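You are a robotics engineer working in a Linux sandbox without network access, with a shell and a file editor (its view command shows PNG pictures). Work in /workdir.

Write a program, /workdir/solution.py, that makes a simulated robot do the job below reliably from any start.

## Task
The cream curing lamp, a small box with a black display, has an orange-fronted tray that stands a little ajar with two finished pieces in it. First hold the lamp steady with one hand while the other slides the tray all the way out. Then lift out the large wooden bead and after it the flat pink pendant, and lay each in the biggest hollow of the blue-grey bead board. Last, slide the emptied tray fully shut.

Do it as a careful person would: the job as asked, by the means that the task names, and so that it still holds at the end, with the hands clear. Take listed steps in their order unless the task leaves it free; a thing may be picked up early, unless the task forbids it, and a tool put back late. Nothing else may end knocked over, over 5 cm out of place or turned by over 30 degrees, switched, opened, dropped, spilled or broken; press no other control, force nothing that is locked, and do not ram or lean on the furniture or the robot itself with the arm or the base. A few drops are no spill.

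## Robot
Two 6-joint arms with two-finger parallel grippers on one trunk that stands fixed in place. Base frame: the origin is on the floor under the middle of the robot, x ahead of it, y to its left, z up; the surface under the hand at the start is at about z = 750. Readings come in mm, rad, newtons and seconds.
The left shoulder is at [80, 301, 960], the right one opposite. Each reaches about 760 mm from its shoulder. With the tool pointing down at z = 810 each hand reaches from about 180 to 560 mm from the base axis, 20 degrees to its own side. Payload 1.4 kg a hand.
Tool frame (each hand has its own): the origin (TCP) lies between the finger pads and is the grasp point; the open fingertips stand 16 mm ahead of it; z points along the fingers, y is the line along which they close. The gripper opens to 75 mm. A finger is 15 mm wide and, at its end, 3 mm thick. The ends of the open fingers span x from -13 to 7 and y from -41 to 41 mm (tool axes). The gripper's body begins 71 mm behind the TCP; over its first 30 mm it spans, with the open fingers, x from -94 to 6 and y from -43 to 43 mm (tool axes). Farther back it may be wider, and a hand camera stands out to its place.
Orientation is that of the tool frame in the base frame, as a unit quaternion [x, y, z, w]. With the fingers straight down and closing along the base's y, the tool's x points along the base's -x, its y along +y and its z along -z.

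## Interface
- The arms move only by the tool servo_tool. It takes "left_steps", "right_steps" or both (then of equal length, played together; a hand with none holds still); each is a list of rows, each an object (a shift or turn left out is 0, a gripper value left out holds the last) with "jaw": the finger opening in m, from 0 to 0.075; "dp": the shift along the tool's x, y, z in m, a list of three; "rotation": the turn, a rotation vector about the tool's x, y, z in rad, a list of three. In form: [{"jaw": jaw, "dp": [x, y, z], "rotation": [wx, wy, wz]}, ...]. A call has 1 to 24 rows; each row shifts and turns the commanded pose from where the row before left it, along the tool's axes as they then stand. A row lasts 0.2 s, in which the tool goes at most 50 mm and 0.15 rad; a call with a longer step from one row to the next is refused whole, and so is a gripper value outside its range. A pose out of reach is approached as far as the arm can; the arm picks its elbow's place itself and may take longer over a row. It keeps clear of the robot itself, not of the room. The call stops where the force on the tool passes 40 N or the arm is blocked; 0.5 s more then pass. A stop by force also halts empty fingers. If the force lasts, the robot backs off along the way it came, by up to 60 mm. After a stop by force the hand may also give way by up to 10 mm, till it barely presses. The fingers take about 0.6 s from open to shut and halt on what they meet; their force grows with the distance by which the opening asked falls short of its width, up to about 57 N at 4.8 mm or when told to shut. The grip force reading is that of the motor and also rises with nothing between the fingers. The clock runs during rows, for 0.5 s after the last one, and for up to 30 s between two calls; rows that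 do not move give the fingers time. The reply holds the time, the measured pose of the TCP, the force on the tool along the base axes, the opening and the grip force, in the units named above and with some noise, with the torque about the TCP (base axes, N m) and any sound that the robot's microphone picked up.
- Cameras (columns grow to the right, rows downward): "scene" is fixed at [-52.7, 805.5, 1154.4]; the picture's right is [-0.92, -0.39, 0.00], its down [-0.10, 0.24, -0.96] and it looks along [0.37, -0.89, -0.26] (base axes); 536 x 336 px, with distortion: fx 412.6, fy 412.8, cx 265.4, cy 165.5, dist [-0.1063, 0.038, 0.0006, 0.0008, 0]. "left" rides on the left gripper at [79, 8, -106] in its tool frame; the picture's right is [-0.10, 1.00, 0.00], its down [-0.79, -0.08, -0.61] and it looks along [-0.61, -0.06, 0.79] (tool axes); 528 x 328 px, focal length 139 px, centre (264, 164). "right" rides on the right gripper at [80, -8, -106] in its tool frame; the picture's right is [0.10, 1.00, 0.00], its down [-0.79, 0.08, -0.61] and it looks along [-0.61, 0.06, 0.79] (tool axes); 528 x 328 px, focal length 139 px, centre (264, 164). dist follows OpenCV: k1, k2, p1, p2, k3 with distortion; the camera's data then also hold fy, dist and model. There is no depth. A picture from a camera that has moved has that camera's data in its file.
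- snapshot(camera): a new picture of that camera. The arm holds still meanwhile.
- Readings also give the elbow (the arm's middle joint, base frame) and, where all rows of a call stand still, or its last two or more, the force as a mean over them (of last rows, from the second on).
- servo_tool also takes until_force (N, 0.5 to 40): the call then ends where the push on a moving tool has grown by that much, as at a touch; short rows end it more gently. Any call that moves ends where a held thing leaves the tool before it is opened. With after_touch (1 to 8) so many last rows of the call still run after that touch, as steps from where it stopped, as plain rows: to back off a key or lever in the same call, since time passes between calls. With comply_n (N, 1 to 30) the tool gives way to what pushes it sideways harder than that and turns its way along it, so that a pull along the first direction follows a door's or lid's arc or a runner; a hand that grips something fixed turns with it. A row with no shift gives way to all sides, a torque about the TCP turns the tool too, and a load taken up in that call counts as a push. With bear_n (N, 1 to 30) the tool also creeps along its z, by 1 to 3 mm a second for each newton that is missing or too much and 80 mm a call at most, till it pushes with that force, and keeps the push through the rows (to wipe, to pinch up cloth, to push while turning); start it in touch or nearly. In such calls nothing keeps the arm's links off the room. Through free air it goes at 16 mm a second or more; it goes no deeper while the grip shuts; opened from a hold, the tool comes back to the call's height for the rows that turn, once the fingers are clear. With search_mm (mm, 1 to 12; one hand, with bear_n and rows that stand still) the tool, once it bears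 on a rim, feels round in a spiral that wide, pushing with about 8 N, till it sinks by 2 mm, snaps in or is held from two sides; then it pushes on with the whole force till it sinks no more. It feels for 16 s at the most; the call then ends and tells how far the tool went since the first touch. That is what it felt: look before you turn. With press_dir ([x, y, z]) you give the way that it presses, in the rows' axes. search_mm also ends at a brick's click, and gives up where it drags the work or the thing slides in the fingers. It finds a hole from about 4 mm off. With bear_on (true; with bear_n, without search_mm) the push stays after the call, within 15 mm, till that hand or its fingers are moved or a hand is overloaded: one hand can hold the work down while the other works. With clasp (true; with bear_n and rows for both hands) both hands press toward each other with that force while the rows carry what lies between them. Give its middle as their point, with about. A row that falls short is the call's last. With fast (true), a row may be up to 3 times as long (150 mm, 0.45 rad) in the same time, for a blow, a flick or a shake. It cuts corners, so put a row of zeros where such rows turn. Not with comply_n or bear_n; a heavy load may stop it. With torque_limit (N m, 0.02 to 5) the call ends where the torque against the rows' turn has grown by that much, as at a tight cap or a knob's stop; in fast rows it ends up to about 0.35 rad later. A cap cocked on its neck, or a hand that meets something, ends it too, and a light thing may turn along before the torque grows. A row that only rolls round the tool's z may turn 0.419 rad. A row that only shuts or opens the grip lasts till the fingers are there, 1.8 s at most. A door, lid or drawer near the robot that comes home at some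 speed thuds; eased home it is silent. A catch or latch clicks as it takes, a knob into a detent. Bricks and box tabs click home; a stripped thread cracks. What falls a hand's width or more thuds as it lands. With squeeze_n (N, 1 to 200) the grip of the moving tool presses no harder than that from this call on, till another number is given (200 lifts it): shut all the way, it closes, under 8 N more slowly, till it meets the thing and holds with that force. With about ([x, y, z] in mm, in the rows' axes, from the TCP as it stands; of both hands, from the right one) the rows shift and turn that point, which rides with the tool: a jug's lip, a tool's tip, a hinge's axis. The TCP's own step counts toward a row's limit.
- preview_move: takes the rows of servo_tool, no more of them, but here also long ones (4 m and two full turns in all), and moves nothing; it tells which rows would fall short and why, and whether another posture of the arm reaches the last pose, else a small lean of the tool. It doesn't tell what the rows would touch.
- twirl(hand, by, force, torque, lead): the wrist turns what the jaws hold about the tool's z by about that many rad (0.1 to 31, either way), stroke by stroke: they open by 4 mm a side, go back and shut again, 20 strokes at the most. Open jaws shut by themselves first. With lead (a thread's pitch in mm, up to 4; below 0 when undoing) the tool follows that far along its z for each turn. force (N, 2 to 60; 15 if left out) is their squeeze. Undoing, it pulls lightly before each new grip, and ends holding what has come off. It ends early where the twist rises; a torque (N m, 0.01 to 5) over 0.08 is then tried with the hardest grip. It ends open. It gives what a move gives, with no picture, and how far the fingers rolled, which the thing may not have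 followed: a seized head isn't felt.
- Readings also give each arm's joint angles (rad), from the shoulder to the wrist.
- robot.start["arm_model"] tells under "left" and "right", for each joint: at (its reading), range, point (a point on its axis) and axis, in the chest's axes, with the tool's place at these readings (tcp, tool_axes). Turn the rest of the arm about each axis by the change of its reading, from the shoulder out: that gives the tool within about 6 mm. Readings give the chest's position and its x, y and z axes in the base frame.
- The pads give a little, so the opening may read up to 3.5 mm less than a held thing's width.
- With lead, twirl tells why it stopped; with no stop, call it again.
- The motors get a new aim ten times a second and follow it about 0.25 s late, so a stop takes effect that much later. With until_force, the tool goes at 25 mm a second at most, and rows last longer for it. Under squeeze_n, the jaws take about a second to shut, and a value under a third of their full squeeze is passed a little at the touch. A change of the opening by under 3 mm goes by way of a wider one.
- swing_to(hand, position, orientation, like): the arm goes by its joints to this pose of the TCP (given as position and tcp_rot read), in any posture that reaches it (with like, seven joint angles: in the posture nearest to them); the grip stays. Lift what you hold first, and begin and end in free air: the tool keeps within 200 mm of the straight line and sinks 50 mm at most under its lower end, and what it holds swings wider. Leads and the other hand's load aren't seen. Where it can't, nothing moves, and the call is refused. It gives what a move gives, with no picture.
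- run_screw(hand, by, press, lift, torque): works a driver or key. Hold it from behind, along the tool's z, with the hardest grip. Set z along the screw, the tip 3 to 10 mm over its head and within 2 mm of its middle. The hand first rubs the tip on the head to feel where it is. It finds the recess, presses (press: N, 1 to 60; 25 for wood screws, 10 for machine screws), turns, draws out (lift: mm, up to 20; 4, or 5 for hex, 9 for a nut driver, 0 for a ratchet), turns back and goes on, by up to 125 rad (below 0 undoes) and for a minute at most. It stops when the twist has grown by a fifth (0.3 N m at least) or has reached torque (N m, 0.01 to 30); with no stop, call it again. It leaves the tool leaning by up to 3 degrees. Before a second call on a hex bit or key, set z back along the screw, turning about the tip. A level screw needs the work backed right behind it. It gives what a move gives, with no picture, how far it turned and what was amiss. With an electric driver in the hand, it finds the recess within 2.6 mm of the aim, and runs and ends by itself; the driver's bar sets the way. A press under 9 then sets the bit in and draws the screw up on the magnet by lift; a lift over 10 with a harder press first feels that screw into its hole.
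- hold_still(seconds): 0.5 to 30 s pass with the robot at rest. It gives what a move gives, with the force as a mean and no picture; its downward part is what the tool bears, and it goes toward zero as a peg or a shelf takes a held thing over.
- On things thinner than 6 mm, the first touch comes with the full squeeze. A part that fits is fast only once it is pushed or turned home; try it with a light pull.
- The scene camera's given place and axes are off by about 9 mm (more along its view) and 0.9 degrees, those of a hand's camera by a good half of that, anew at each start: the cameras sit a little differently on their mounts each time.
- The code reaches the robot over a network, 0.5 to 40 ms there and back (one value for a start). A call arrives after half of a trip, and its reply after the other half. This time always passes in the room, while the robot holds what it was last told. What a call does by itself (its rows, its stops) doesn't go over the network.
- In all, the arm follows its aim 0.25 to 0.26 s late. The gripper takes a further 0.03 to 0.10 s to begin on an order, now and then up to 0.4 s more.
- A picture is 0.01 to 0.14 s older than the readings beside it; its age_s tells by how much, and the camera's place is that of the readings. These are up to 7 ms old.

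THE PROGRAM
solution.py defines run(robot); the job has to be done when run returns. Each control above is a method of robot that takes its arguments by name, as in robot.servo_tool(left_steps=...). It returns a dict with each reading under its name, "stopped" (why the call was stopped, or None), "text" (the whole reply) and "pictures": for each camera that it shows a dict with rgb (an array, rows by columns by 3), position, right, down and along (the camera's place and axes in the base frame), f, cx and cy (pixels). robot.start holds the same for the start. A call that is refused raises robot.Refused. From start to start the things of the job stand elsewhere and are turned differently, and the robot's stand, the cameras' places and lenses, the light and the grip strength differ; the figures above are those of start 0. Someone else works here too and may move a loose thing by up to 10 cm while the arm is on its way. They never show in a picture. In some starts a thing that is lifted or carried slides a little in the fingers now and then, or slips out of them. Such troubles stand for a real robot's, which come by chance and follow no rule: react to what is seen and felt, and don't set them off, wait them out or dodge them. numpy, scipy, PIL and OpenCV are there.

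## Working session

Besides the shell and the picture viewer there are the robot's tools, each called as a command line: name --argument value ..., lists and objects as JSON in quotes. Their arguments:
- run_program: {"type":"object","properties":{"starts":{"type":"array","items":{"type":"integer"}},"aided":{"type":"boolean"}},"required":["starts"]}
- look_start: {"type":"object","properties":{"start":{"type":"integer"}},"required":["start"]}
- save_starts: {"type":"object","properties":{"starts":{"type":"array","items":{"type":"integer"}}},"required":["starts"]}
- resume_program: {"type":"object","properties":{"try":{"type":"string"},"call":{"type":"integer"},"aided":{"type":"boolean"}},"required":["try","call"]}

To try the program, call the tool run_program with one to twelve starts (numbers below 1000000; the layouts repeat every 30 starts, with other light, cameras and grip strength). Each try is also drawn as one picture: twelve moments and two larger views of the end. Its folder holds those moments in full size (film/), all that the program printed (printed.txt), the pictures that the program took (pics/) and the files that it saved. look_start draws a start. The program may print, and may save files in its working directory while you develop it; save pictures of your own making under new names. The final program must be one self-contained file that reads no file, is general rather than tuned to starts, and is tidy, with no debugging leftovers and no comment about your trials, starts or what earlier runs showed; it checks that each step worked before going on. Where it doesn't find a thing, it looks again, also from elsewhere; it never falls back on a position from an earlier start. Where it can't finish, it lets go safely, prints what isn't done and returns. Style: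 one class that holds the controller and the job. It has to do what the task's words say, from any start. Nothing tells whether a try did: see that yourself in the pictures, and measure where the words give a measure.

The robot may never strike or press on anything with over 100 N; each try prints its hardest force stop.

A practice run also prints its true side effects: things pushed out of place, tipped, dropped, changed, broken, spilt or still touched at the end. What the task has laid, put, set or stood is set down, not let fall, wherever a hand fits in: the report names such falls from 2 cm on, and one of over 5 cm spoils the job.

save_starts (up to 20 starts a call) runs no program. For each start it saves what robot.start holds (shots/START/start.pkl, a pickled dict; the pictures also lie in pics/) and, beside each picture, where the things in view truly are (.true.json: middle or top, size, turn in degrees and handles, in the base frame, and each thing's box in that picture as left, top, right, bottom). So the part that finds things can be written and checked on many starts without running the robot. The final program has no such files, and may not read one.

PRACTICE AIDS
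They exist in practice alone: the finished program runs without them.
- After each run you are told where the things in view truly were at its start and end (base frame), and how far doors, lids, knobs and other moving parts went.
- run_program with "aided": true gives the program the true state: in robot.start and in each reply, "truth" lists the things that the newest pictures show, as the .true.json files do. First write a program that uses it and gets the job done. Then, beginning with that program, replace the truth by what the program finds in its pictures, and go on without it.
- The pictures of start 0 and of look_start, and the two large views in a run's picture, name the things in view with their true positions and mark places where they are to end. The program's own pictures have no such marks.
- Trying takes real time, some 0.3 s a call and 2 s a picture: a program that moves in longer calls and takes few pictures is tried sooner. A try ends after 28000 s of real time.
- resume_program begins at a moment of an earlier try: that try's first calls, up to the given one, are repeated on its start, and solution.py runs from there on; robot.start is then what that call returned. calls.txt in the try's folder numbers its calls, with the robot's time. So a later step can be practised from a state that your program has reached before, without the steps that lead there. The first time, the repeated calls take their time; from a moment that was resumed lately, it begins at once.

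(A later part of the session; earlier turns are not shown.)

```bash
cd /workdir && ls && wc -l src/*.py && cat mk.sh && cat src/a_head.py src/f_tray.py
```

```text
__pycache__
ba.py
base.py
cam.py
crop.py
dev.py
e1.py
e10.py
e11.py
e2.py
e3.py
e4.py
e5.py
e6.py
e7.py
e8.py
e9.py
ed.py
fake.py
fb.py
fit.py
fk.sh
g.py
kin.py
m1.py
m2.py
mk.sh
mont.py
offline.py
pc.sh
pics
plot.py
runs
sh.sh
shots
solution.py
src
src_bak1
src_bak2
src_bak3
src_bak4
src_bak5
start0
t.py
t1.py
t10.py
t11.py
t12.py
t13.py
t14.py
t15.py
t16.py
t17.py
t18.py
t19.py
t1b.py
t2.py
t20.py
t21.py
t22.py
t23.py
t24.py
t25.py
t26.py
t27.py
t28.py
t29.py
t3.py
t30.py
t31.py
t32.py
t33.py
t34.py
t35.py
t36.py
t37.py
t38.py
t39.py
t4.py
t40.py
t41.py
t42.py
t43.py
t44.py
t45.py
t46.py
t47.py
t48.py
t49.py
t5.py
t50.py
t51.py
t6.py
t7.py
t8.py
t9.py
tab.py
   67 src/a_head.py
  200 src/b_geom.py
  320 src/c_vision.py
  267 src/d_est.py
  228 src/e_move.py
  262 src/f_tray.py
  302 src/g_piece.py
    4 src/z_tail.py
 1650 total
cat src/[a-y]_*.py dev.py $1 > solution.py; python3 -m py_compile solution.py
"""Open the curing lamp's tray, lay its bead and pendant in the bead board, and shut it again.

Known outlines (fingers, lamp, board) are fitted to the pictures.  A Kalman filter turns these
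fits into the places of the lamp and the board and into the errors of joints and camera mounts.
Hand poses come from a random search over reach and clearance.  Units are mm and rad.
"""
from types import SimpleNamespace

import cv2
import numpy as np
from scipy.ndimage import gaussian_filter1d, map_coordinates
from scipy.spatial.transform import Rotation

DEG = np.pi / 180
TABLE = 750.0
HANDS = ("left", "right")
OTHER = {"left": "right", "right": "left"}
JOINTS = [0, 1, 3, 4, 5, 6]

# The beam that carries the arms, and the post that it sits on.
BEAM = np.array([[-90.0, -440.0, 788.0], [152.0, 440.0, 854.0]])
POST = np.array([[-45.0, -40.0, 0.0], [45.0, 40.0, 1600.0]])

# Lamp frame: on the table under the lamp's middle; the tray slides out along -y.
LAMP_TOP = 79.0
DISPLAY_FRAME = (-50.35, 6.39, -43.34, -16.54)
DISPLAY = (-46.37, 2.33, -39.27, -20.73)
LAMP_MARKS = [(-22.0, -30.0, LAMP_TOP + 1), (40.0, -30.0, LAMP_TOP + 1), (0.0, 40.0, LAMP_TOP + 1)]
START_KEY = (40.0, -30.0, 9.16)
SCREWS = [(x, y, 3.9) for x in (-63.05, 63.05) for y in (-48.0, 48.0)]
LAMP_BODY = np.array([[-75.0, -60.0, 0.0], [75.0, 60.0, LAMP_TOP]])
PANEL = np.array([[-64.2, -64.16, 11.8], [64.2, -60.84, 57.1]])
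KNOB = np.array([[-8.0, -85.0, 26.0], [8.0, -64.0, 42.0]])
PAN = np.array([[-57.0, -61.0, 11.0], [57.0, 45.0, 20.0]])
PAN_FLOOR = (-52.0, 52.0, -55.0, 39.0)
TRAY_FLOOR = 14.0
TRAY_STROKE = 95.0

# Board frame: on the table under the board's middle; the hollows lie toward +y.
BOARD_TOP = 15.0
BOARD = (-135.0, 135.0, -93.5, 93.5)
BIG_HOLLOW = (-58.5, 58.5, -1.4, 77.9)
SMALL_HOLLOWS = [(*x, *y) for x in ((-119.5, -63.0), (63.0, 119.5)) for y in ((-1.0, 40.1), (44.7, 86.0))]
GROOVES = (-122.0, 122.0, -74.2, -21.3)
HOLLOW_FLOOR = 4.0
BIG_FLOOR = (-54.5, 54.5, 13.8, 75.8)
TOPS = {"lamp": LAMP_TOP, "board": BOARD_TOP}

# Width; height and radius of the coloured part; how far above its rest the fingertips aim to grip it.
PIECES = {"bead": SimpleNamespace(width=19.0, middle=7.0, radius=9.2, lift=4.0),
          "pendant": SimpleNamespace(width=27.0, middle=4.0, radius=11.7, lift=0.5)}

# Height of the fingertips on the way from place to place: above the lamp and the jars.
TRANSIT = TABLE + 108.0
# Where a hand camera sees best, past its fingers: the angle downward from its axis.
SIGHT = -0.47
# With the elbow bent by less than this, the forearm is slow to follow its motor.
STRETCHED = 0.7
HOOK_JAW = 40.0
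SQUEEZE = 12.0
LEANS = np.linspace(-0.1, 0.6, 8)
# A plan that costs more than this is out of reach or too tight.
COST_LIMIT = 12.0

# Slices of the filter's state.
STATE = {"left joints": slice(0, 6), "right joints": slice(6, 12), "left": slice(12, 18),
         "right": slice(18, 24), "scene": slice(24, 30), "lamp": slice(30, 36), "board": slice(36, 42)}

    # ------------------------------------------------------------ finding the lamp and the board

    def free_hands(self):
        return [hand for hand in HANDS if not self.holds(hand)]

    def survey(self, thing):
        """Search the table for the lamp or the board, first where a picture hinted at it."""
        spots = [(430, 100), (450, -160), (300, -350), (560, 180), (560, -20), (300, 330), (500, -380), (300, 0)]
        spots.sort(key=lambda spot: spot[1] * (1 if thing == "board" else -1))
        eyes = []
        for spot in spots + spots[:4]:
            if thing in self.found:
                return
            score, hint = max(self.hints[thing], key=lambda hint: hint[0], default=(0, None))
            self.hints[thing].clear()
            point = hint if score > 8 and len(eyes) % 3 < 2 else np.array([*spot, TABLE])
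            view = self.look_at(self.free_hands(), [point], 340, eyes)
            eyes.append(self.eye(view)[:3, 3])
            self.observe(view, thing)
        if thing not in self.found:
            raise RuntimeError(f"the {thing} was not found")

    def inspect(self, thing, hands=None):
        """Measure the board, or the lamp and its tray, from close by; look from elsewhere if need be; the last view."""
        eyes = []
        for distance in (215, 280, 340, 240):
            self.survey(thing)
            front = [(x, PANEL[0, 1] - self.travel - 1, z) for x, z in ((-55, 56), (0, 40), (55, 56))]
            marks = LAMP_MARKS + front if thing == "lamp" else [(0, 15, BOARD_TOP)]
            view = self.look_at(hands or self.free_hands(), carry(self.frame(thing), marks),
                                distance + 40 * (thing == "board"), eyes)
            eyes.append(self.eye(view)[:3, 3])
            fit = self.observe(view, thing)
            if fit and fit.sure and (thing == "board" or fit.travel is not None or hands):
                return view
            if not fit and len(eyes) == 3:
                self.found.discard(thing)
        raise RuntimeError(f"the {thing} was not seen clearly")

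    def find_things(self):
        views = [self.make_view(camera, picture) for camera, picture in self.first_pictures.items()]
        self.first_pictures = {}
        for thing in ("lamp", "board"):
            for view in views:
                self.observe(view, thing)
        self.inspect("board")
        # Both hands work at the lamp, so both cameras have to have seen it.
        for hand in ("right", "left"):
            self.inspect("lamp", [hand])
        return True

    def stays(self, thing, hand):
        """Check by a new picture that the lamp or the board still stands where the plan has it."""
        marks = np.array([[-60, 0, 0], [60, 0, 0]])
        before = carry(self.frame(thing), marks)
        if not any(self.observe(self.snapshot(camera), thing) for camera in (hand, "scene", OTHER[hand])):
            raise RuntimeError(f"the {thing} is not to be seen where it was")
        if np.linalg.norm(carry(self.frame(thing), marks) - before, axis=1).max() > 15:
            raise RuntimeError(f"the {thing} is no longer where it was")

    # ------------------------------------------------------------ the tray

    def hook_poses(self, v, travel):
        """Poses in which one finger dips in behind the tray's front, and has drawn it all the way out."""
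        x, gap, yaw, lean, tilt, swing = v
        point = (TIP[0], np.sign(np.cos(yaw)) * HOOK_JAW / 2, TIP[2])
        point = np.broadcast_arrays(*point)
        inside = tool_pose(x, PANEL[1, 1] - travel + gap, 47, yaw, lean, tilt, point)
        outside = tool_pose(x, PANEL[1, 1] - TRAY_STROKE, 47, yaw, lean, tilt + swing, point)
        # A tilted finger meets the front's top edge before its tip does.
        outside[..., 1, 3] += np.maximum(0, 10 * outside[..., 1, 2] / -outside[..., 2, 2])
        return self.frame("lamp") @ inside, self.frame("lamp") @ outside

    def plan_hold(self, hand, tools):
        """How a hand best presses on the lamp (in its frame) while the other works at these tool poses, and the cost."""
        def hold(x, y, yaw, lean, tilt):
            return tool_pose(x, y, LAMP_TOP + TIP_RADIUS, yaw, lean, tilt)

        def cost(x, y, *turns):
            tool = self.frame("lamp") @ hold(x, y, *turns)
            total = (x ** 2 + (y - 20) ** 2) / 50 ** 2 + 5 * slant(tool) ** 2
            total += crowding(np.hypot(x - START_KEY[0], y - START_KEY[1]) - 20, 20)
            return total + np.maximum(self.strain(hand, tool, self.travel, swept),
                                      self.strain(hand, raised(tool, TRANSIT + 10), None, swept))

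        worker = self.arms[OTHER[hand]]
        swept = arm_spheres(worker, inverse(worker, np.r_[tools, raised(tools)])[0])
        best, total = self.search(cost, (-58, -8, -np.pi, -0.3, -0.55), (58, 43, np.pi, 0.6, 0.55))
        return hold(*best), total

    def plan_opening(self):
        """Choose the hand that pulls, its hook, and where and how the other presses on the lamp."""
        travel, plans = self.travel, []
        fingers = finger_points(HOOK_JAW).reshape(-1, 3)

        def cost(*v):
            inside, outside = self.hook_poses(v, travel)
            total = 0.5 * (v[0] / 40) ** 2 + 4 * (v[2] - heading) ** 2 + 2 * v[3] ** 2 + 6 * v[4] ** 2 + 3 * v[5] ** 2
            gap = np.min([self.lamp_gap(carry(pose(z=up) @ inside, fingers), 0, travel) for up in (0, 8, 25)], (0, 1))
            total += crowding(gap, 5) + 0.1 * crowding(gap, 8)
            return total + np.max([self.strain(hand, inside, travel), self.strain(hand, outside, TRAY_STROKE),
                                   *(self.strain(hand, raised(end)) for end in (inside, outside))], 0)

        for hand in HANDS:
            for heading in (0, np.pi):
                hook, total = self.search(cost, (-42, 2, heading - 0.4, -0.2, -0.3, -0.3),
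                                          (42, max(min(travel - 4, 14), 3), heading + 0.4, 0.55, 0.3, 0.3))
                if total < COST_LIMIT:
                    hold, more = self.plan_hold(OTHER[hand], np.array(self.hook_poses(hook, travel)))
                    plans.append(SimpleNamespace(cost=total + more, puller=hand, holder=OTHER[hand], hook=hook, hold=hold))
        if not plans:
            raise RuntimeError("the tray is out of reach")
        return min(plans, key=lambda plan: plan.cost)

    def hold_lamp(self, hand, hold):
        """Press the shut fingertips on the lamp's top."""
        self.go(hand, raised(self.frame("lamp") @ hold, TRANSIT + 10), jaw=75)
        self.stays("lamp", hand)
        goal = self.frame("lamp") @ hold
        self.grip(hand, 0)
        self.move(hand, pose(z=14) @ goal, 10, tolerance=3)
        self.move(hand, pose(z=-12) @ goal, 4)
        self.note2('hold', hand, goal)  #DEV
        if abs(self.miss(hand, goal)[2]) > 6:
            raise RuntimeError("the hand does not rest on the lamp")
        return True

    def steady_lamp(self, hand, tools):
        """Hold the light lamp, which a touch on its tray rocks or shifts, if there is room beside the other hand's poses."""
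        hold, cost = self.plan_hold(hand, np.array(tools))
        self.say('steady', hand, cost, hold[:3, 3], slant(hold))  #DEV
        if cost > COST_LIMIT / 3 or not self.attempt(self.hold_lamp, hand, hold):
            self.park(hand)
        self.observe(self.snapshot(OTHER[hand]), "lamp", search=False)

    def push_on(self, hand, goal, way, lag):
        """Slide the tray to the goal, and aim ever farther beyond till its stop holds the fingers back by that lag."""
        self.move(hand, goal, 5)
        for beyond in lag + np.array([3.5, 6.5, 9.5]):
            aim = pose(*(way * beyond)) @ goal
            self.move(hand, aim, 2.5)
            self.note2('leaned', hand, goal)  #DEV
            if lag < self.miss(hand, aim) @ way < beyond + 4:
                break

    def pull_tray(self):
        """Hold the lamp with one hand, and draw the tray out with a finger of the other."""
        plan = self.plan_opening()
        self.say('plan', plan.cost, plan.puller, plan.hook, plan.hold[:3, 3], slant(plan.hold))  #DEV
        hand = plan.puller
        self.park(hand)
        self.hold_lamp(plan.holder, plan.hold)
        self.go(hand, raised(self.hook_poses(plan.hook, self.travel)[0]), jaw=HOOK_JAW)
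        self.stays("lamp", hand)
        self.move(hand, pose(z=32) @ self.hook_poses(plan.hook, self.travel)[0], 12)
        self.observe(self.snapshot(hand), "lamp", search=False)
        inside, outside = self.hook_poses(plan.hook, self.travel)
        self.move(hand, pose(z=22) @ inside, 6, tolerance=2)
        self.move(hand, inside, 5)
        self.note2('hook', hand, inside)  #DEV
        if np.linalg.norm(self.miss(hand, inside)) > 7:
            raise RuntimeError("the finger did not get in behind the tray's front")
        way = -self.frame("lamp")[:3, 1]
        under_way = inside @ from_twist(twist_between(inside, outside) * min(0.8, 24 / (TRAY_STROKE - self.travel)))
        self.slid_from.append(self.travel)
        self.move(hand, under_way, 4)
        self.note2('under way', hand, under_way)  #DEV
        if self.miss(hand, under_way) @ way > 10:
            self.relax(hand)
            raise RuntimeError("the tray does not slide")
        self.push_on(hand, outside, way, 5.0)
        self.travel = TRAY_STROKE
        self.move(hand, pose(*(-6 * way)) @ outside, 3)
        self.rise(hand)
        self.park(plan.holder)

    def try_slide(self, slide):
        """Slide the tray, unless it has twice refused to move on from where it stands."""
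        self.jammed = sum(abs(self.travel - earlier) < 2 for earlier in self.slid_from) > 1
        if not self.jammed:
            slide()

    def open_tray(self):
        """Pull the tray out unless it is seen to be; true in that case."""
        self.inspect("lamp")
        if self.travel > TRAY_STROKE - 2.5:
            return True
        self.try_slide(self.pull_tray)
        return False

    def push_pose(self, x, z, yaw, lean, tilt, travel):
        """The shut fingers against the outside of the tray's front, in the lamp's frame."""
        tool = tool_pose(x, 0, z, yaw, lean, tilt)
        points = carry(tool, finger_points(0, 30).reshape(-1, 3))
        before = (points[..., 2] < PANEL[1, 2] + 1) & (np.abs(points[..., 0]) < PANEL[1, 0] + 1)
        tool[..., 1, 3] += PANEL[0, 1] - travel - np.where(before, points[..., 1], -99).max(-1)
        return tool

    def plan_shutting(self):
        lamp, travel, plans = self.frame("lamp"), self.travel, []
        fingers = finger_points(0, 30).reshape(-1, 3)

        def ends(x, z, yaw, lean, tilt, more_lean, more_tilt):
            return self.push_pose(x, z, yaw, lean + more_lean, tilt + more_tilt, travel), self.push_pose(x, z, yaw, lean, tilt, 0)

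        def cost(*v):
            out, shut = ends(*v)
            total = (v[0] / 60) ** 2 + 2 * slant(shut) ** 2 + 3 * (v[5] ** 2 + v[6] ** 2) + ((v[1] - 38) / 15) ** 2
            points = carry(shut, fingers)
            shielded = (points[..., 2] < PANEL[1, 2] + 6) & (np.abs(points[..., 0]) < PANEL[1, 0] + 1)
            total += crowding(np.where(shielded, 99, box_distance(points, LAMP_BODY, 6)).min(1), 7)
            total += ((PANEL[0, 1] - carry(shut, TIP)[:, 1]) / 12) ** 2
            total += 3 * self.blindness(hand, raised(lamp @ pose(y=-14) @ out), carry(lamp, LAMP_MARKS))
            for tool, at in ((out, travel), (shut, 0)):
                total += crowding(box_distance(carry(tool, fingers), slid(KNOB, at)).min(1), 6)
            return total + np.max([self.strain(hand, lamp @ pose(y=-14) @ out, travel), self.strain(hand, lamp @ shut, 0),
                                   *(self.strain(hand, raised(lamp @ pose(y=-14) @ end)) for end in (out, shut))], 0)

        for hand in HANDS:
            v, total = self.search(cost, (-48, 30, -np.pi, -0.25, -0.45, -0.3, -0.3), (48, 46, np.pi, 0.5, 0.45, 0.3, 0.3))
            plans.append((total, hand, *ends(*v)))
            self.say('shut plan', total, hand, v)  #DEV
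        total, *plan = min(plans, key=lambda plan: plan[0])
        if total > COST_LIMIT:
            raise RuntimeError("the tray's front is out of reach")
        return plan

    def push_tray(self):
        """Ease the tray home with the shut fingers."""
        hand, out, shut = self.plan_shutting()
        self.park(OTHER[hand])
        clear = pose(y=-14)
        self.go(hand, raised(self.frame("lamp") @ clear @ out), jaw=75)
        self.stays("lamp", hand)
        lamp = self.frame("lamp")
        self.steady_lamp(OTHER[hand], [lamp @ clear @ out, lamp @ shut])
        lamp = self.frame("lamp")
        self.grip(hand, 0)
        self.move(hand, pose(z=36) @ lamp @ clear @ out, 12, tolerance=4)
        self.move(hand, lamp @ clear @ out, 8)
        self.note2('front', hand, lamp @ clear @ out)  #DEV
        if self.miss(hand, lamp @ clear @ out)[2] < -8:
            raise RuntimeError("the fingers did not get down before the tray's front")
        self.slid_from.append(self.travel)
        self.travel = 0.0
        self.push_on(hand, lamp @ shut, lamp[:3, 1], 2.5)
        self.move(hand, lamp @ clear @ shut, 5)
        self.rise(hand)
        self.park(OTHER[hand])

    def shut_tray(self):
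        """Push the tray in unless it is seen to be shut; true in that case."""
        self.inspect("lamp")
        if self.travel < 1.5:
            return True
        self.try_slide(self.push_tray)
        return False

    def note2(self, *a): pass  #DEV
    def say(self, *a): pass  #DEV
    def note4(self, *a): pass  #DEV
```

```bash
cd /workdir && cat src/e_move.py src/z_tail.py dev.py m1.py
```

```text
    # ------------------------------------------------------------ moving

    def follow(self, hand, path, jaw=None, lead=1.0):
        """Run through joint angles, leading each joint by that share of the lag that its friction causes."""
        arm, q = self.arms[hand], self.joints[hand]
        if self.command[hand] is None:
            self.take_command(hand)
        drag, sag = joint_lags(arm, q)
        side = self.sides[hand]
        extra = np.clip(self.command[hand] - q - sag - side * drag, -drag, drag)
        aim, rows = forward(arm, self.command[hand])[0], []
        for target in np.asarray(path) - self.offsets(hand):
            drag, sag = joint_lags(arm, target)
            turned = np.clip(side + 4 * (target - q) / drag, -1, 1)
            extra = extra * np.exp(-np.abs(target - q) / (15 * DEG) - 0.35 * np.abs(turned - side))
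            creep = abs(target[2] - q[2]) / 0.025 * (min(target[2], q[2]) < STRETCHED)
            side, q = turned * lead, target
            lag = sag + side * drag + extra * lead
            goal = forward(arm, q + lag)[0]
            step = twist_between(aim, goal)
            for left in range(int(max(np.linalg.norm(step[:3]) / 48, np.linalg.norm(step[3:]) / 0.145, creep)) + 1, 0, -1):
                step = twist_between(aim, goal) / left
                rows.append({"dp": (step[:3] / 1000).tolist(), "rotation": step[3:].tolist()})
                aim = aim @ from_twist(step)
        before = self.joints[hand], self.command[hand], self.sides[hand]  #DEV
        if jaw is not None and not self.holds(hand):
            rows[0]["jaw"] = jaw / 1000
        self.command[hand] = None
        for first in range(0, len(rows), 24):
            reply = self.call("servo_tool", **{hand + "_steps": rows[first:first + 24]})
            if reply["stopped"]:
                raise RuntimeError(f"the {hand} hand was stopped: {reply['stopped']}")
            if "out of reach" in reply["text"]:
                self.margin += 0.0 if "other arm" in reply["text"] else 8.0
                if np.linalg.norm(self.miss(hand, forward(arm, path[-1])[0])) > 15:
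                    raise RuntimeError(f"the {hand} arm could not follow its way")
                return
        self.command[hand], self.sides[hand] = q + lag, side
        self.note4(hand, before, np.asarray(path) - self.offsets(hand), lead < 1)  #DEV

    def take_command(self, hand):
        """Set the arm's commanded pose, unknown at the start and after a stop, to a known one."""
        q = self.joints[hand]
        here = forward(self.arms[hand], q)[0]
        try:
            self.call("swing_to", hand=hand, position=here[:3, 3].tolist(), like=np.insert(q, 2, 0.0).tolist(),
                      orientation=Rotation.from_matrix(here[:3, :3]).as_quat().tolist())
        except self.robot.Refused as refusal:
            print(f"The {hand} arm goes on from its measured pose: {refusal}")
        self.command[hand], self.sides[hand] = q, np.zeros(6)

    def relax(self, hand):
        """Lead the joints by less than their friction, so that the hand stays where it is and presses on nothing."""
        self.follow(hand, [self.angles(hand)], lead=0.4)

    def holds(self, hand):
        return self.held is not None and self.held.hand == hand

    def miss(self, hand, goal):
        """The way from the fingertips to where the goal has them."""
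        return carry(goal, TIP) - carry(self.tool(hand), TIP)

    def move(self, hand, goal, step=20.0, tolerance=None, jaw=None):
        """Go straight to a pose in rows of the given length; then correct till it is met within the tolerance."""
        for _ in range(6 if tolerance else 1):
            here = self.tool(hand)
            way = twist_between(here, goal)
            shares = eased(max(np.linalg.norm(way[:3]) / step, np.linalg.norm(way[3:]) / 0.1))
            poses = np.array([here @ from_twist(way * share) for share in shares])
            path, short = inverse(self.arms[hand], poses, np.tile(self.angles(hand), (len(poses), 1)), 0.03)
            if short.max() > 5:
                raise RuntimeError(f"the {hand} hand cannot reach its goal")
            self.follow(hand, path, jaw)
            jaw = None
            if tolerance and np.linalg.norm(self.miss(hand, goal)) < tolerance:
                break
        if tolerance and np.linalg.norm(self.miss(hand, goal)) > tolerance + 5:
            self.command[hand] = None
            raise RuntimeError(f"the {hand} hand does not settle at its goal")

    def rise(self, hand):
        """Lift the hand to the transit height: straight up, or drawing in if the arm is too short for that."""
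        here, arm = self.tool(hand), self.arms[hand]
        way = TRANSIT - carry(here, TIP)[2]
        if way > 8:
            goals = pose(*np.outer(arm.base - here[:2, 3], [0, 0.03, 0.06, 0.1])) @ raised(here)
            short = inverse(arm, goals, np.tile(self.angles(hand), (len(goals), 1)), 0.03)[1]
            self.move(hand, goals[np.argmax(short < 2)], min(12, way / 6))

    def go(self, hand, goal, jaw=None):
        """Go by the joints to a pose at transit height or above, on a way that bends round the other arm."""
        def path(bend, shares):
            return start + (end - start) * shares[:, None] + bend[..., None, :] * np.sin(np.pi * shares)[:, None]

        def cost(*bend):
            bend = np.stack(bend, -1)
            q = path(bend, np.linspace(0, 1, 16)[1:-1])
            spheres = arm_spheres(arm, q)
            lowest = np.minimum((spheres[..., 2] - ARM_RADII).min(-1), carry(forward(arm, q)[0], TIP)[..., 2])
            total = crowding(arm_gap(spheres, other) - 10, 40) + crowding(self.frame_gap(hand, q), self.margin)
            total += crowding(lowest - TRANSIT + 30, 25) + crowding(np.minimum(q - arm.limits[0], arm.limits[1] - q).min(-1), 0.04)
            return (total.mean(-1) + total.max(-1)) / 2 + (bend ** 2).sum(-1)

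        self.rise(hand)
        arm, start = self.arms[hand], self.angles(hand)
        end, short = inverse(arm, goal, margin=0.05)
        if short > 5:
            raise RuntimeError(f"the {hand} hand cannot reach its goal")
        other, bend = arm_spheres(self.arms[OTHER[hand]], self.angles(OTHER[hand])), np.zeros(6)
        total = cost(*bend)
        if total > 0.3:
            widest = np.array([0.5, 0.7, 0.7, 0.4, 0.01, 0.8])
            other_bend, other_total = self.search(cost, -widest, widest, 300)
            self.say('bend', hand, total, other_total, other_bend)  #DEV
            if other_total < total:
                bend, total = other_bend, other_total
        if total > COST_LIMIT:
            raise RuntimeError(f"the {hand} hand has no free way to its goal")
        q = path(bend, np.linspace(0, 1, 40))
        lengths = (np.linalg.norm(np.diff(points, axis=0), axis=1).sum() for points in (forward(arm, q)[0][:, :3, 3] / 40, q / 0.13))
        self.follow(hand, path(bend, eased(max(lengths) + 1)), jaw)
        if np.linalg.norm(self.miss(hand, goal)) > 25:
            self.command[hand] = None
            raise RuntimeError(f"the {hand} hand fell short of its goal")

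    def park(self, hand):
        """Tuck the hand in at its own side, high above the table."""
        x, y = self.arms[hand].base
        goal = tool_pose(x + 190, y + 120 * np.sign(y), TABLE + 230, 0.56 * np.sign(y), 0.15)
        if np.linalg.norm(self.miss(hand, goal)) > 20:
            self.go(hand, goal, jaw=75)

    def grip(self, hand, jaw, **options):
        self.call("servo_tool", **{hand + "_steps": [{"jaw": min(jaw, 75) / 1000}]}, **options)

    # ------------------------------------------------------------ planning

    def search(self, cost, low, high, count=800):
        """The parameters between low and high that cost least, and their cost."""
        low, high = np.array(low, float), np.array(high, float)
        trials = self.rng.uniform(low, high, (count, len(low)))
        costs = cost(*trials.T)
        for spread in (0.15, 0.1, 0.06, 0.04, 0.02):
            best = np.argsort(costs)[:12]
            more = np.repeat(trials[best], 12, 0)
            more = np.clip(more + spread * (high - low) * self.rng.normal(size=more.shape), low, high)
            trials, costs = np.r_[trials[best], more], np.r_[costs[best], cost(*more.T)]
        return trials[costs.argmin()], costs.min()

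    def frame_gap(self, hand, q):
        """How far the hand stays outside the room that the robot keeps round its beam, post and shoulder."""
        arm = self.arms[hand]
        tool = forward(arm, q)[0]
        centres, radii = carry(tool, HAND_SPHERES[:, :3]), HAND_SPHERES[:, 3]
        shoulder = np.hypot(np.linalg.norm(centres[..., :2] - arm.base, axis=-1), np.maximum(centres[..., 2] - 1000, 0))
        body = np.min([box_distance(centres, BEAM) - 10, box_distance(centres, POST) - 10, shoulder - 48], 0) - radii
        fingers = box_distance(carry(tool, finger_points(75, 6).reshape(-1, 3)), BEAM) - 8
        return np.minimum(body.min(-1), fingers.min(-1))

    def lamp_gap(self, points, radii, travel):
        """Least distance of spheres from the lamp's body, and from the tray's front."""
        points = local(self.frame("lamp"), points)
        front = np.minimum(box_distance(points, slid(PANEL, travel)), box_distance(points, slid(KNOB, travel), 5))
        return (box_distance(points, LAMP_BODY, 6) - radii).min(-1), (front - radii).min(-1)

    def strain(self, hand, goal, travel=None, other=None):
        """Cost of tool poses for reach and for the room round the hand's body and camera."""
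        q, short = inverse(self.arms[hand], goal, margin=0.09)
        spheres = arm_spheres(self.arms[hand], q)
        cost = np.where(short > 0.5, COST_LIMIT + short, 0)
        cost += 5 * np.maximum(0.9 - q[..., 2], 0) ** 2 + 25 * np.maximum(STRETCHED - q[..., 2], 0) ** 2
        cost += crowding(self.frame_gap(hand, q), self.margin)
        cost += 0.3 * crowding((spheres[..., 2] - ARM_RADII).min(-1) - TABLE, 70)
        if travel is not None:
            cost += crowding(np.minimum(*self.lamp_gap(spheres, ARM_RADII, travel)), 12)
        if other is not None:
            gap = arm_gap(spheres, other)
            cost += crowding(gap + 15, 80) + 0.5 * crowding(gap - 20, 20)
        return cost

    def hidden(self, point, eyes):
        """Whether the beam, the lamp or the tray's front hides a point from the eyes."""
        hidden = behind_box(point, eyes, BEAM)
        if "lamp" in self.found:
            point, eyes = local(self.frame("lamp"), point), local(self.frame("lamp"), eyes)
            for box in (LAMP_BODY, slid(PANEL, self.travel)):
                grown = box + [[-12, -12, 0], [12, 12, 0]]
                hidden |= behind_box(point, eyes, grown if box_distance(point, grown) > 0 else box - [0, 0, 1])
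        return hidden

    def blindness(self, hand, tools, points):
        """Cost of tool poses for each of the points that the hand's camera would not show."""
        eyes = tools @ self.mounts[hand]
        total = 0.0
        for point in points:
            right, down, ahead = np.einsum("...i,...ij->j...", point - eyes[..., :3, 3], eyes[..., :3, :3])
            off = np.maximum(np.abs(np.arctan2(down, ahead) - SIGHT) - 0.3, np.abs(np.arctan2(right, ahead)) - 0.9)
            total += np.maximum(np.clip(off / 0.12, 0, 1), self.hidden(point, eyes[..., :3, 3]))
        return total / len(points)

    def look_at(self, hands, points, distance, avoid=()):
        """Take a picture of some points from about that distance, from as steeply above as one of the hands can."""
        def goal(x, y, z, yaw, lean):
            return tool_pose(middle[0] + x, middle[1] + y, z, yaw, lean)

        def cost(*v):
            tool = goal(*v)
            eye = tool @ self.mounts[hand]
            ray = middle - eye[:, :3, 3]
            right, down, ahead = np.einsum("ni,nij->jn", ray, eye[:, :3, :3])
            length = np.linalg.norm(ray, axis=1)
            total = 25 * (np.arctan2(down, ahead) - SIGHT) ** 2 + 6 * np.arctan2(right, ahead) ** 2
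            total += 12 * np.log(length / distance) ** 2 + 3 * np.arccos(-ray[:, 2] / length) ** 2
            total += 0.1 * (3 - np.einsum("nij,ij->n", tool[:, :3, :3], self.tool(hand)[:3, :3]))
            for earlier in avoid:
                total += 4 * np.exp(-((eye[:, :3, 3] - earlier) ** 2).sum(1) / 90 ** 2)
            return total + 6 * self.blindness(hand, tool, points) + self.strain(hand, tool)

        middle = np.mean(points, 0)
        options = {}
        for hand in hands:
            best, total = self.search(cost, (-260, -260, TRANSIT, -np.pi, -0.15), (200, 260, TABLE + 300, np.pi, 0.6))
            options[hand] = total + 0.003 * np.linalg.norm(self.miss(hand, goal(*best))), goal(*best)
        hand = min(options, key=lambda hand: options[hand][0])
        self.park(OTHER[hand])
        self.go(hand, options[hand][1], jaw=75)
        return self.snapshot(hand)


def run(robot):
    TrayJob(robot).run()


import pickle, traceback, builtins
np.set_printoptions(suppress=True, precision=1, linewidth=200)
DEVLOG=open('dev.txt','w')
def dprint(*a): builtins.print(*a,file=DEVLOG,flush=True)
def print(*a): builtins.print(*a); dprint('>>>',*a)
class Logged:
    def __init__(s, r): s.r=r; s.start=r.start; s.Refused=r.Refused; s.log=[('start',{},r.start)]; s.truth={}; s.moves=[]; s.now=[]; s.take(r.start)
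    def take(s,r):
        if r.get('pictures'): s.now=r.get('truth',[]) or []
        for t in r.get('truth',[]) or []: s.truth[t['name']]=t
    def __getattr__(s,n):
        def f(**k):
            r=getattr(s.r,n)(**k); s.log.append((n,k,r)); s.take(r)
            if r.get('stopped') or 'sound' in r['text'] or 'short' in r['text']: dprint('  !!',len(s.log)-1,n,r.get('stopped'),[l for l in r['text'].split('\n') if not l.startswith(('left_','right_','chest','time','truth'))][:4])
            return r
        return f
class DevJob(TrayJob):
    def say(s,*a): dprint('[%d t%.0f]'%(len(s.robot.log)-1,s.readings['time_s']),*[round(float(x),1) if isinstance(x,float) else x for x in a])
    def snap(s): return {'state':s.state.copy(),'travel':s.travel,'cov':s.covariance.copy(),'found':set(s.found)}
    def note(s,view,thing,fit):
        s.say('see',view.camera,thing,'OK' if fit else '--',' '.join('%.2f/%d/%.2f/d%.0f%s'%(f.quality,f.support,f.likeness,f.d2,'g'*int(f.grazing)) for f in s.fits if f is fit or f is s.fits[0]),*(('trav',fit and fit.travel and float(fit.travel),s.robot.truth.get('uv lamp tray',{}).get('now')) if thing=='lamp' else ()))
        s.robot.log.append(('state',{'thing':thing,'ok':bool(fit)},s.snap()))
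    def note2(s,tag,hand,goal):
        s.say(tag,hand,'miss(lamp axes)',s.miss(hand,goal)@s.frame('lamp')[:3,:3],'F',np.array(s.readings[hand+'_contact_force'])@s.frame('lamp')[:3,:3],'slant',slant(goal)/DEG,'w',s.jaws[hand])
        s.robot.log.append(('note',{'tag':tag,'hand':hand},{'goal':goal,'tool':s.tool(hand),**s.snap()}))
    def note4(s,hand,before,path,slack):
        s.robot.moves.append(dict(i=len(s.robot.log)-1,hand=hand,q0=before[0],c0=before[1],s0=before[2],path=path,slack=slack,q=s.joints[hand],c=s.command[hand],s=s.sides[hand],off=s.offsets(hand).copy(),held=bool(s.holds(hand)),lamp=s.frame('lamp')))
    def note3(s,view,name,place,places,near,radius):
        T=[np.array(t['centre']) for t in s.robot.now if t['name']==('large wooden bead' if name=='bead' else 'resin pendant')]
        e=min([s.where(place)-t for t in T],key=np.linalg.norm) if place and T else None
        sh=[' '.join('%.2f'%x for x in h[1:]) for h in getattr(view,'shapes',[]) if h[0]==name]
        s.say('piece',view.camera,name,*((place.on,place.at,'loop',place.loop and place.loop/DEG,'err',e,len(places)) if place else ('--',)),sh[:3])
        s.robot.log.append(('piece',{'name':name,'near':near,'radius':radius,'place':place and vars(place).copy()},s.snap()))
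def run(robot):
    R=Logged(robot); J=DevJob(R)
    try: dev_main(J)
    except Exception: print(traceback.format_exc())
    finally: pickle.dump(R.log,open('log.pkl','wb')); pickle.dump(R.moves,open('moves.pkl','wb'))
def dev_main(J): J.run()
```

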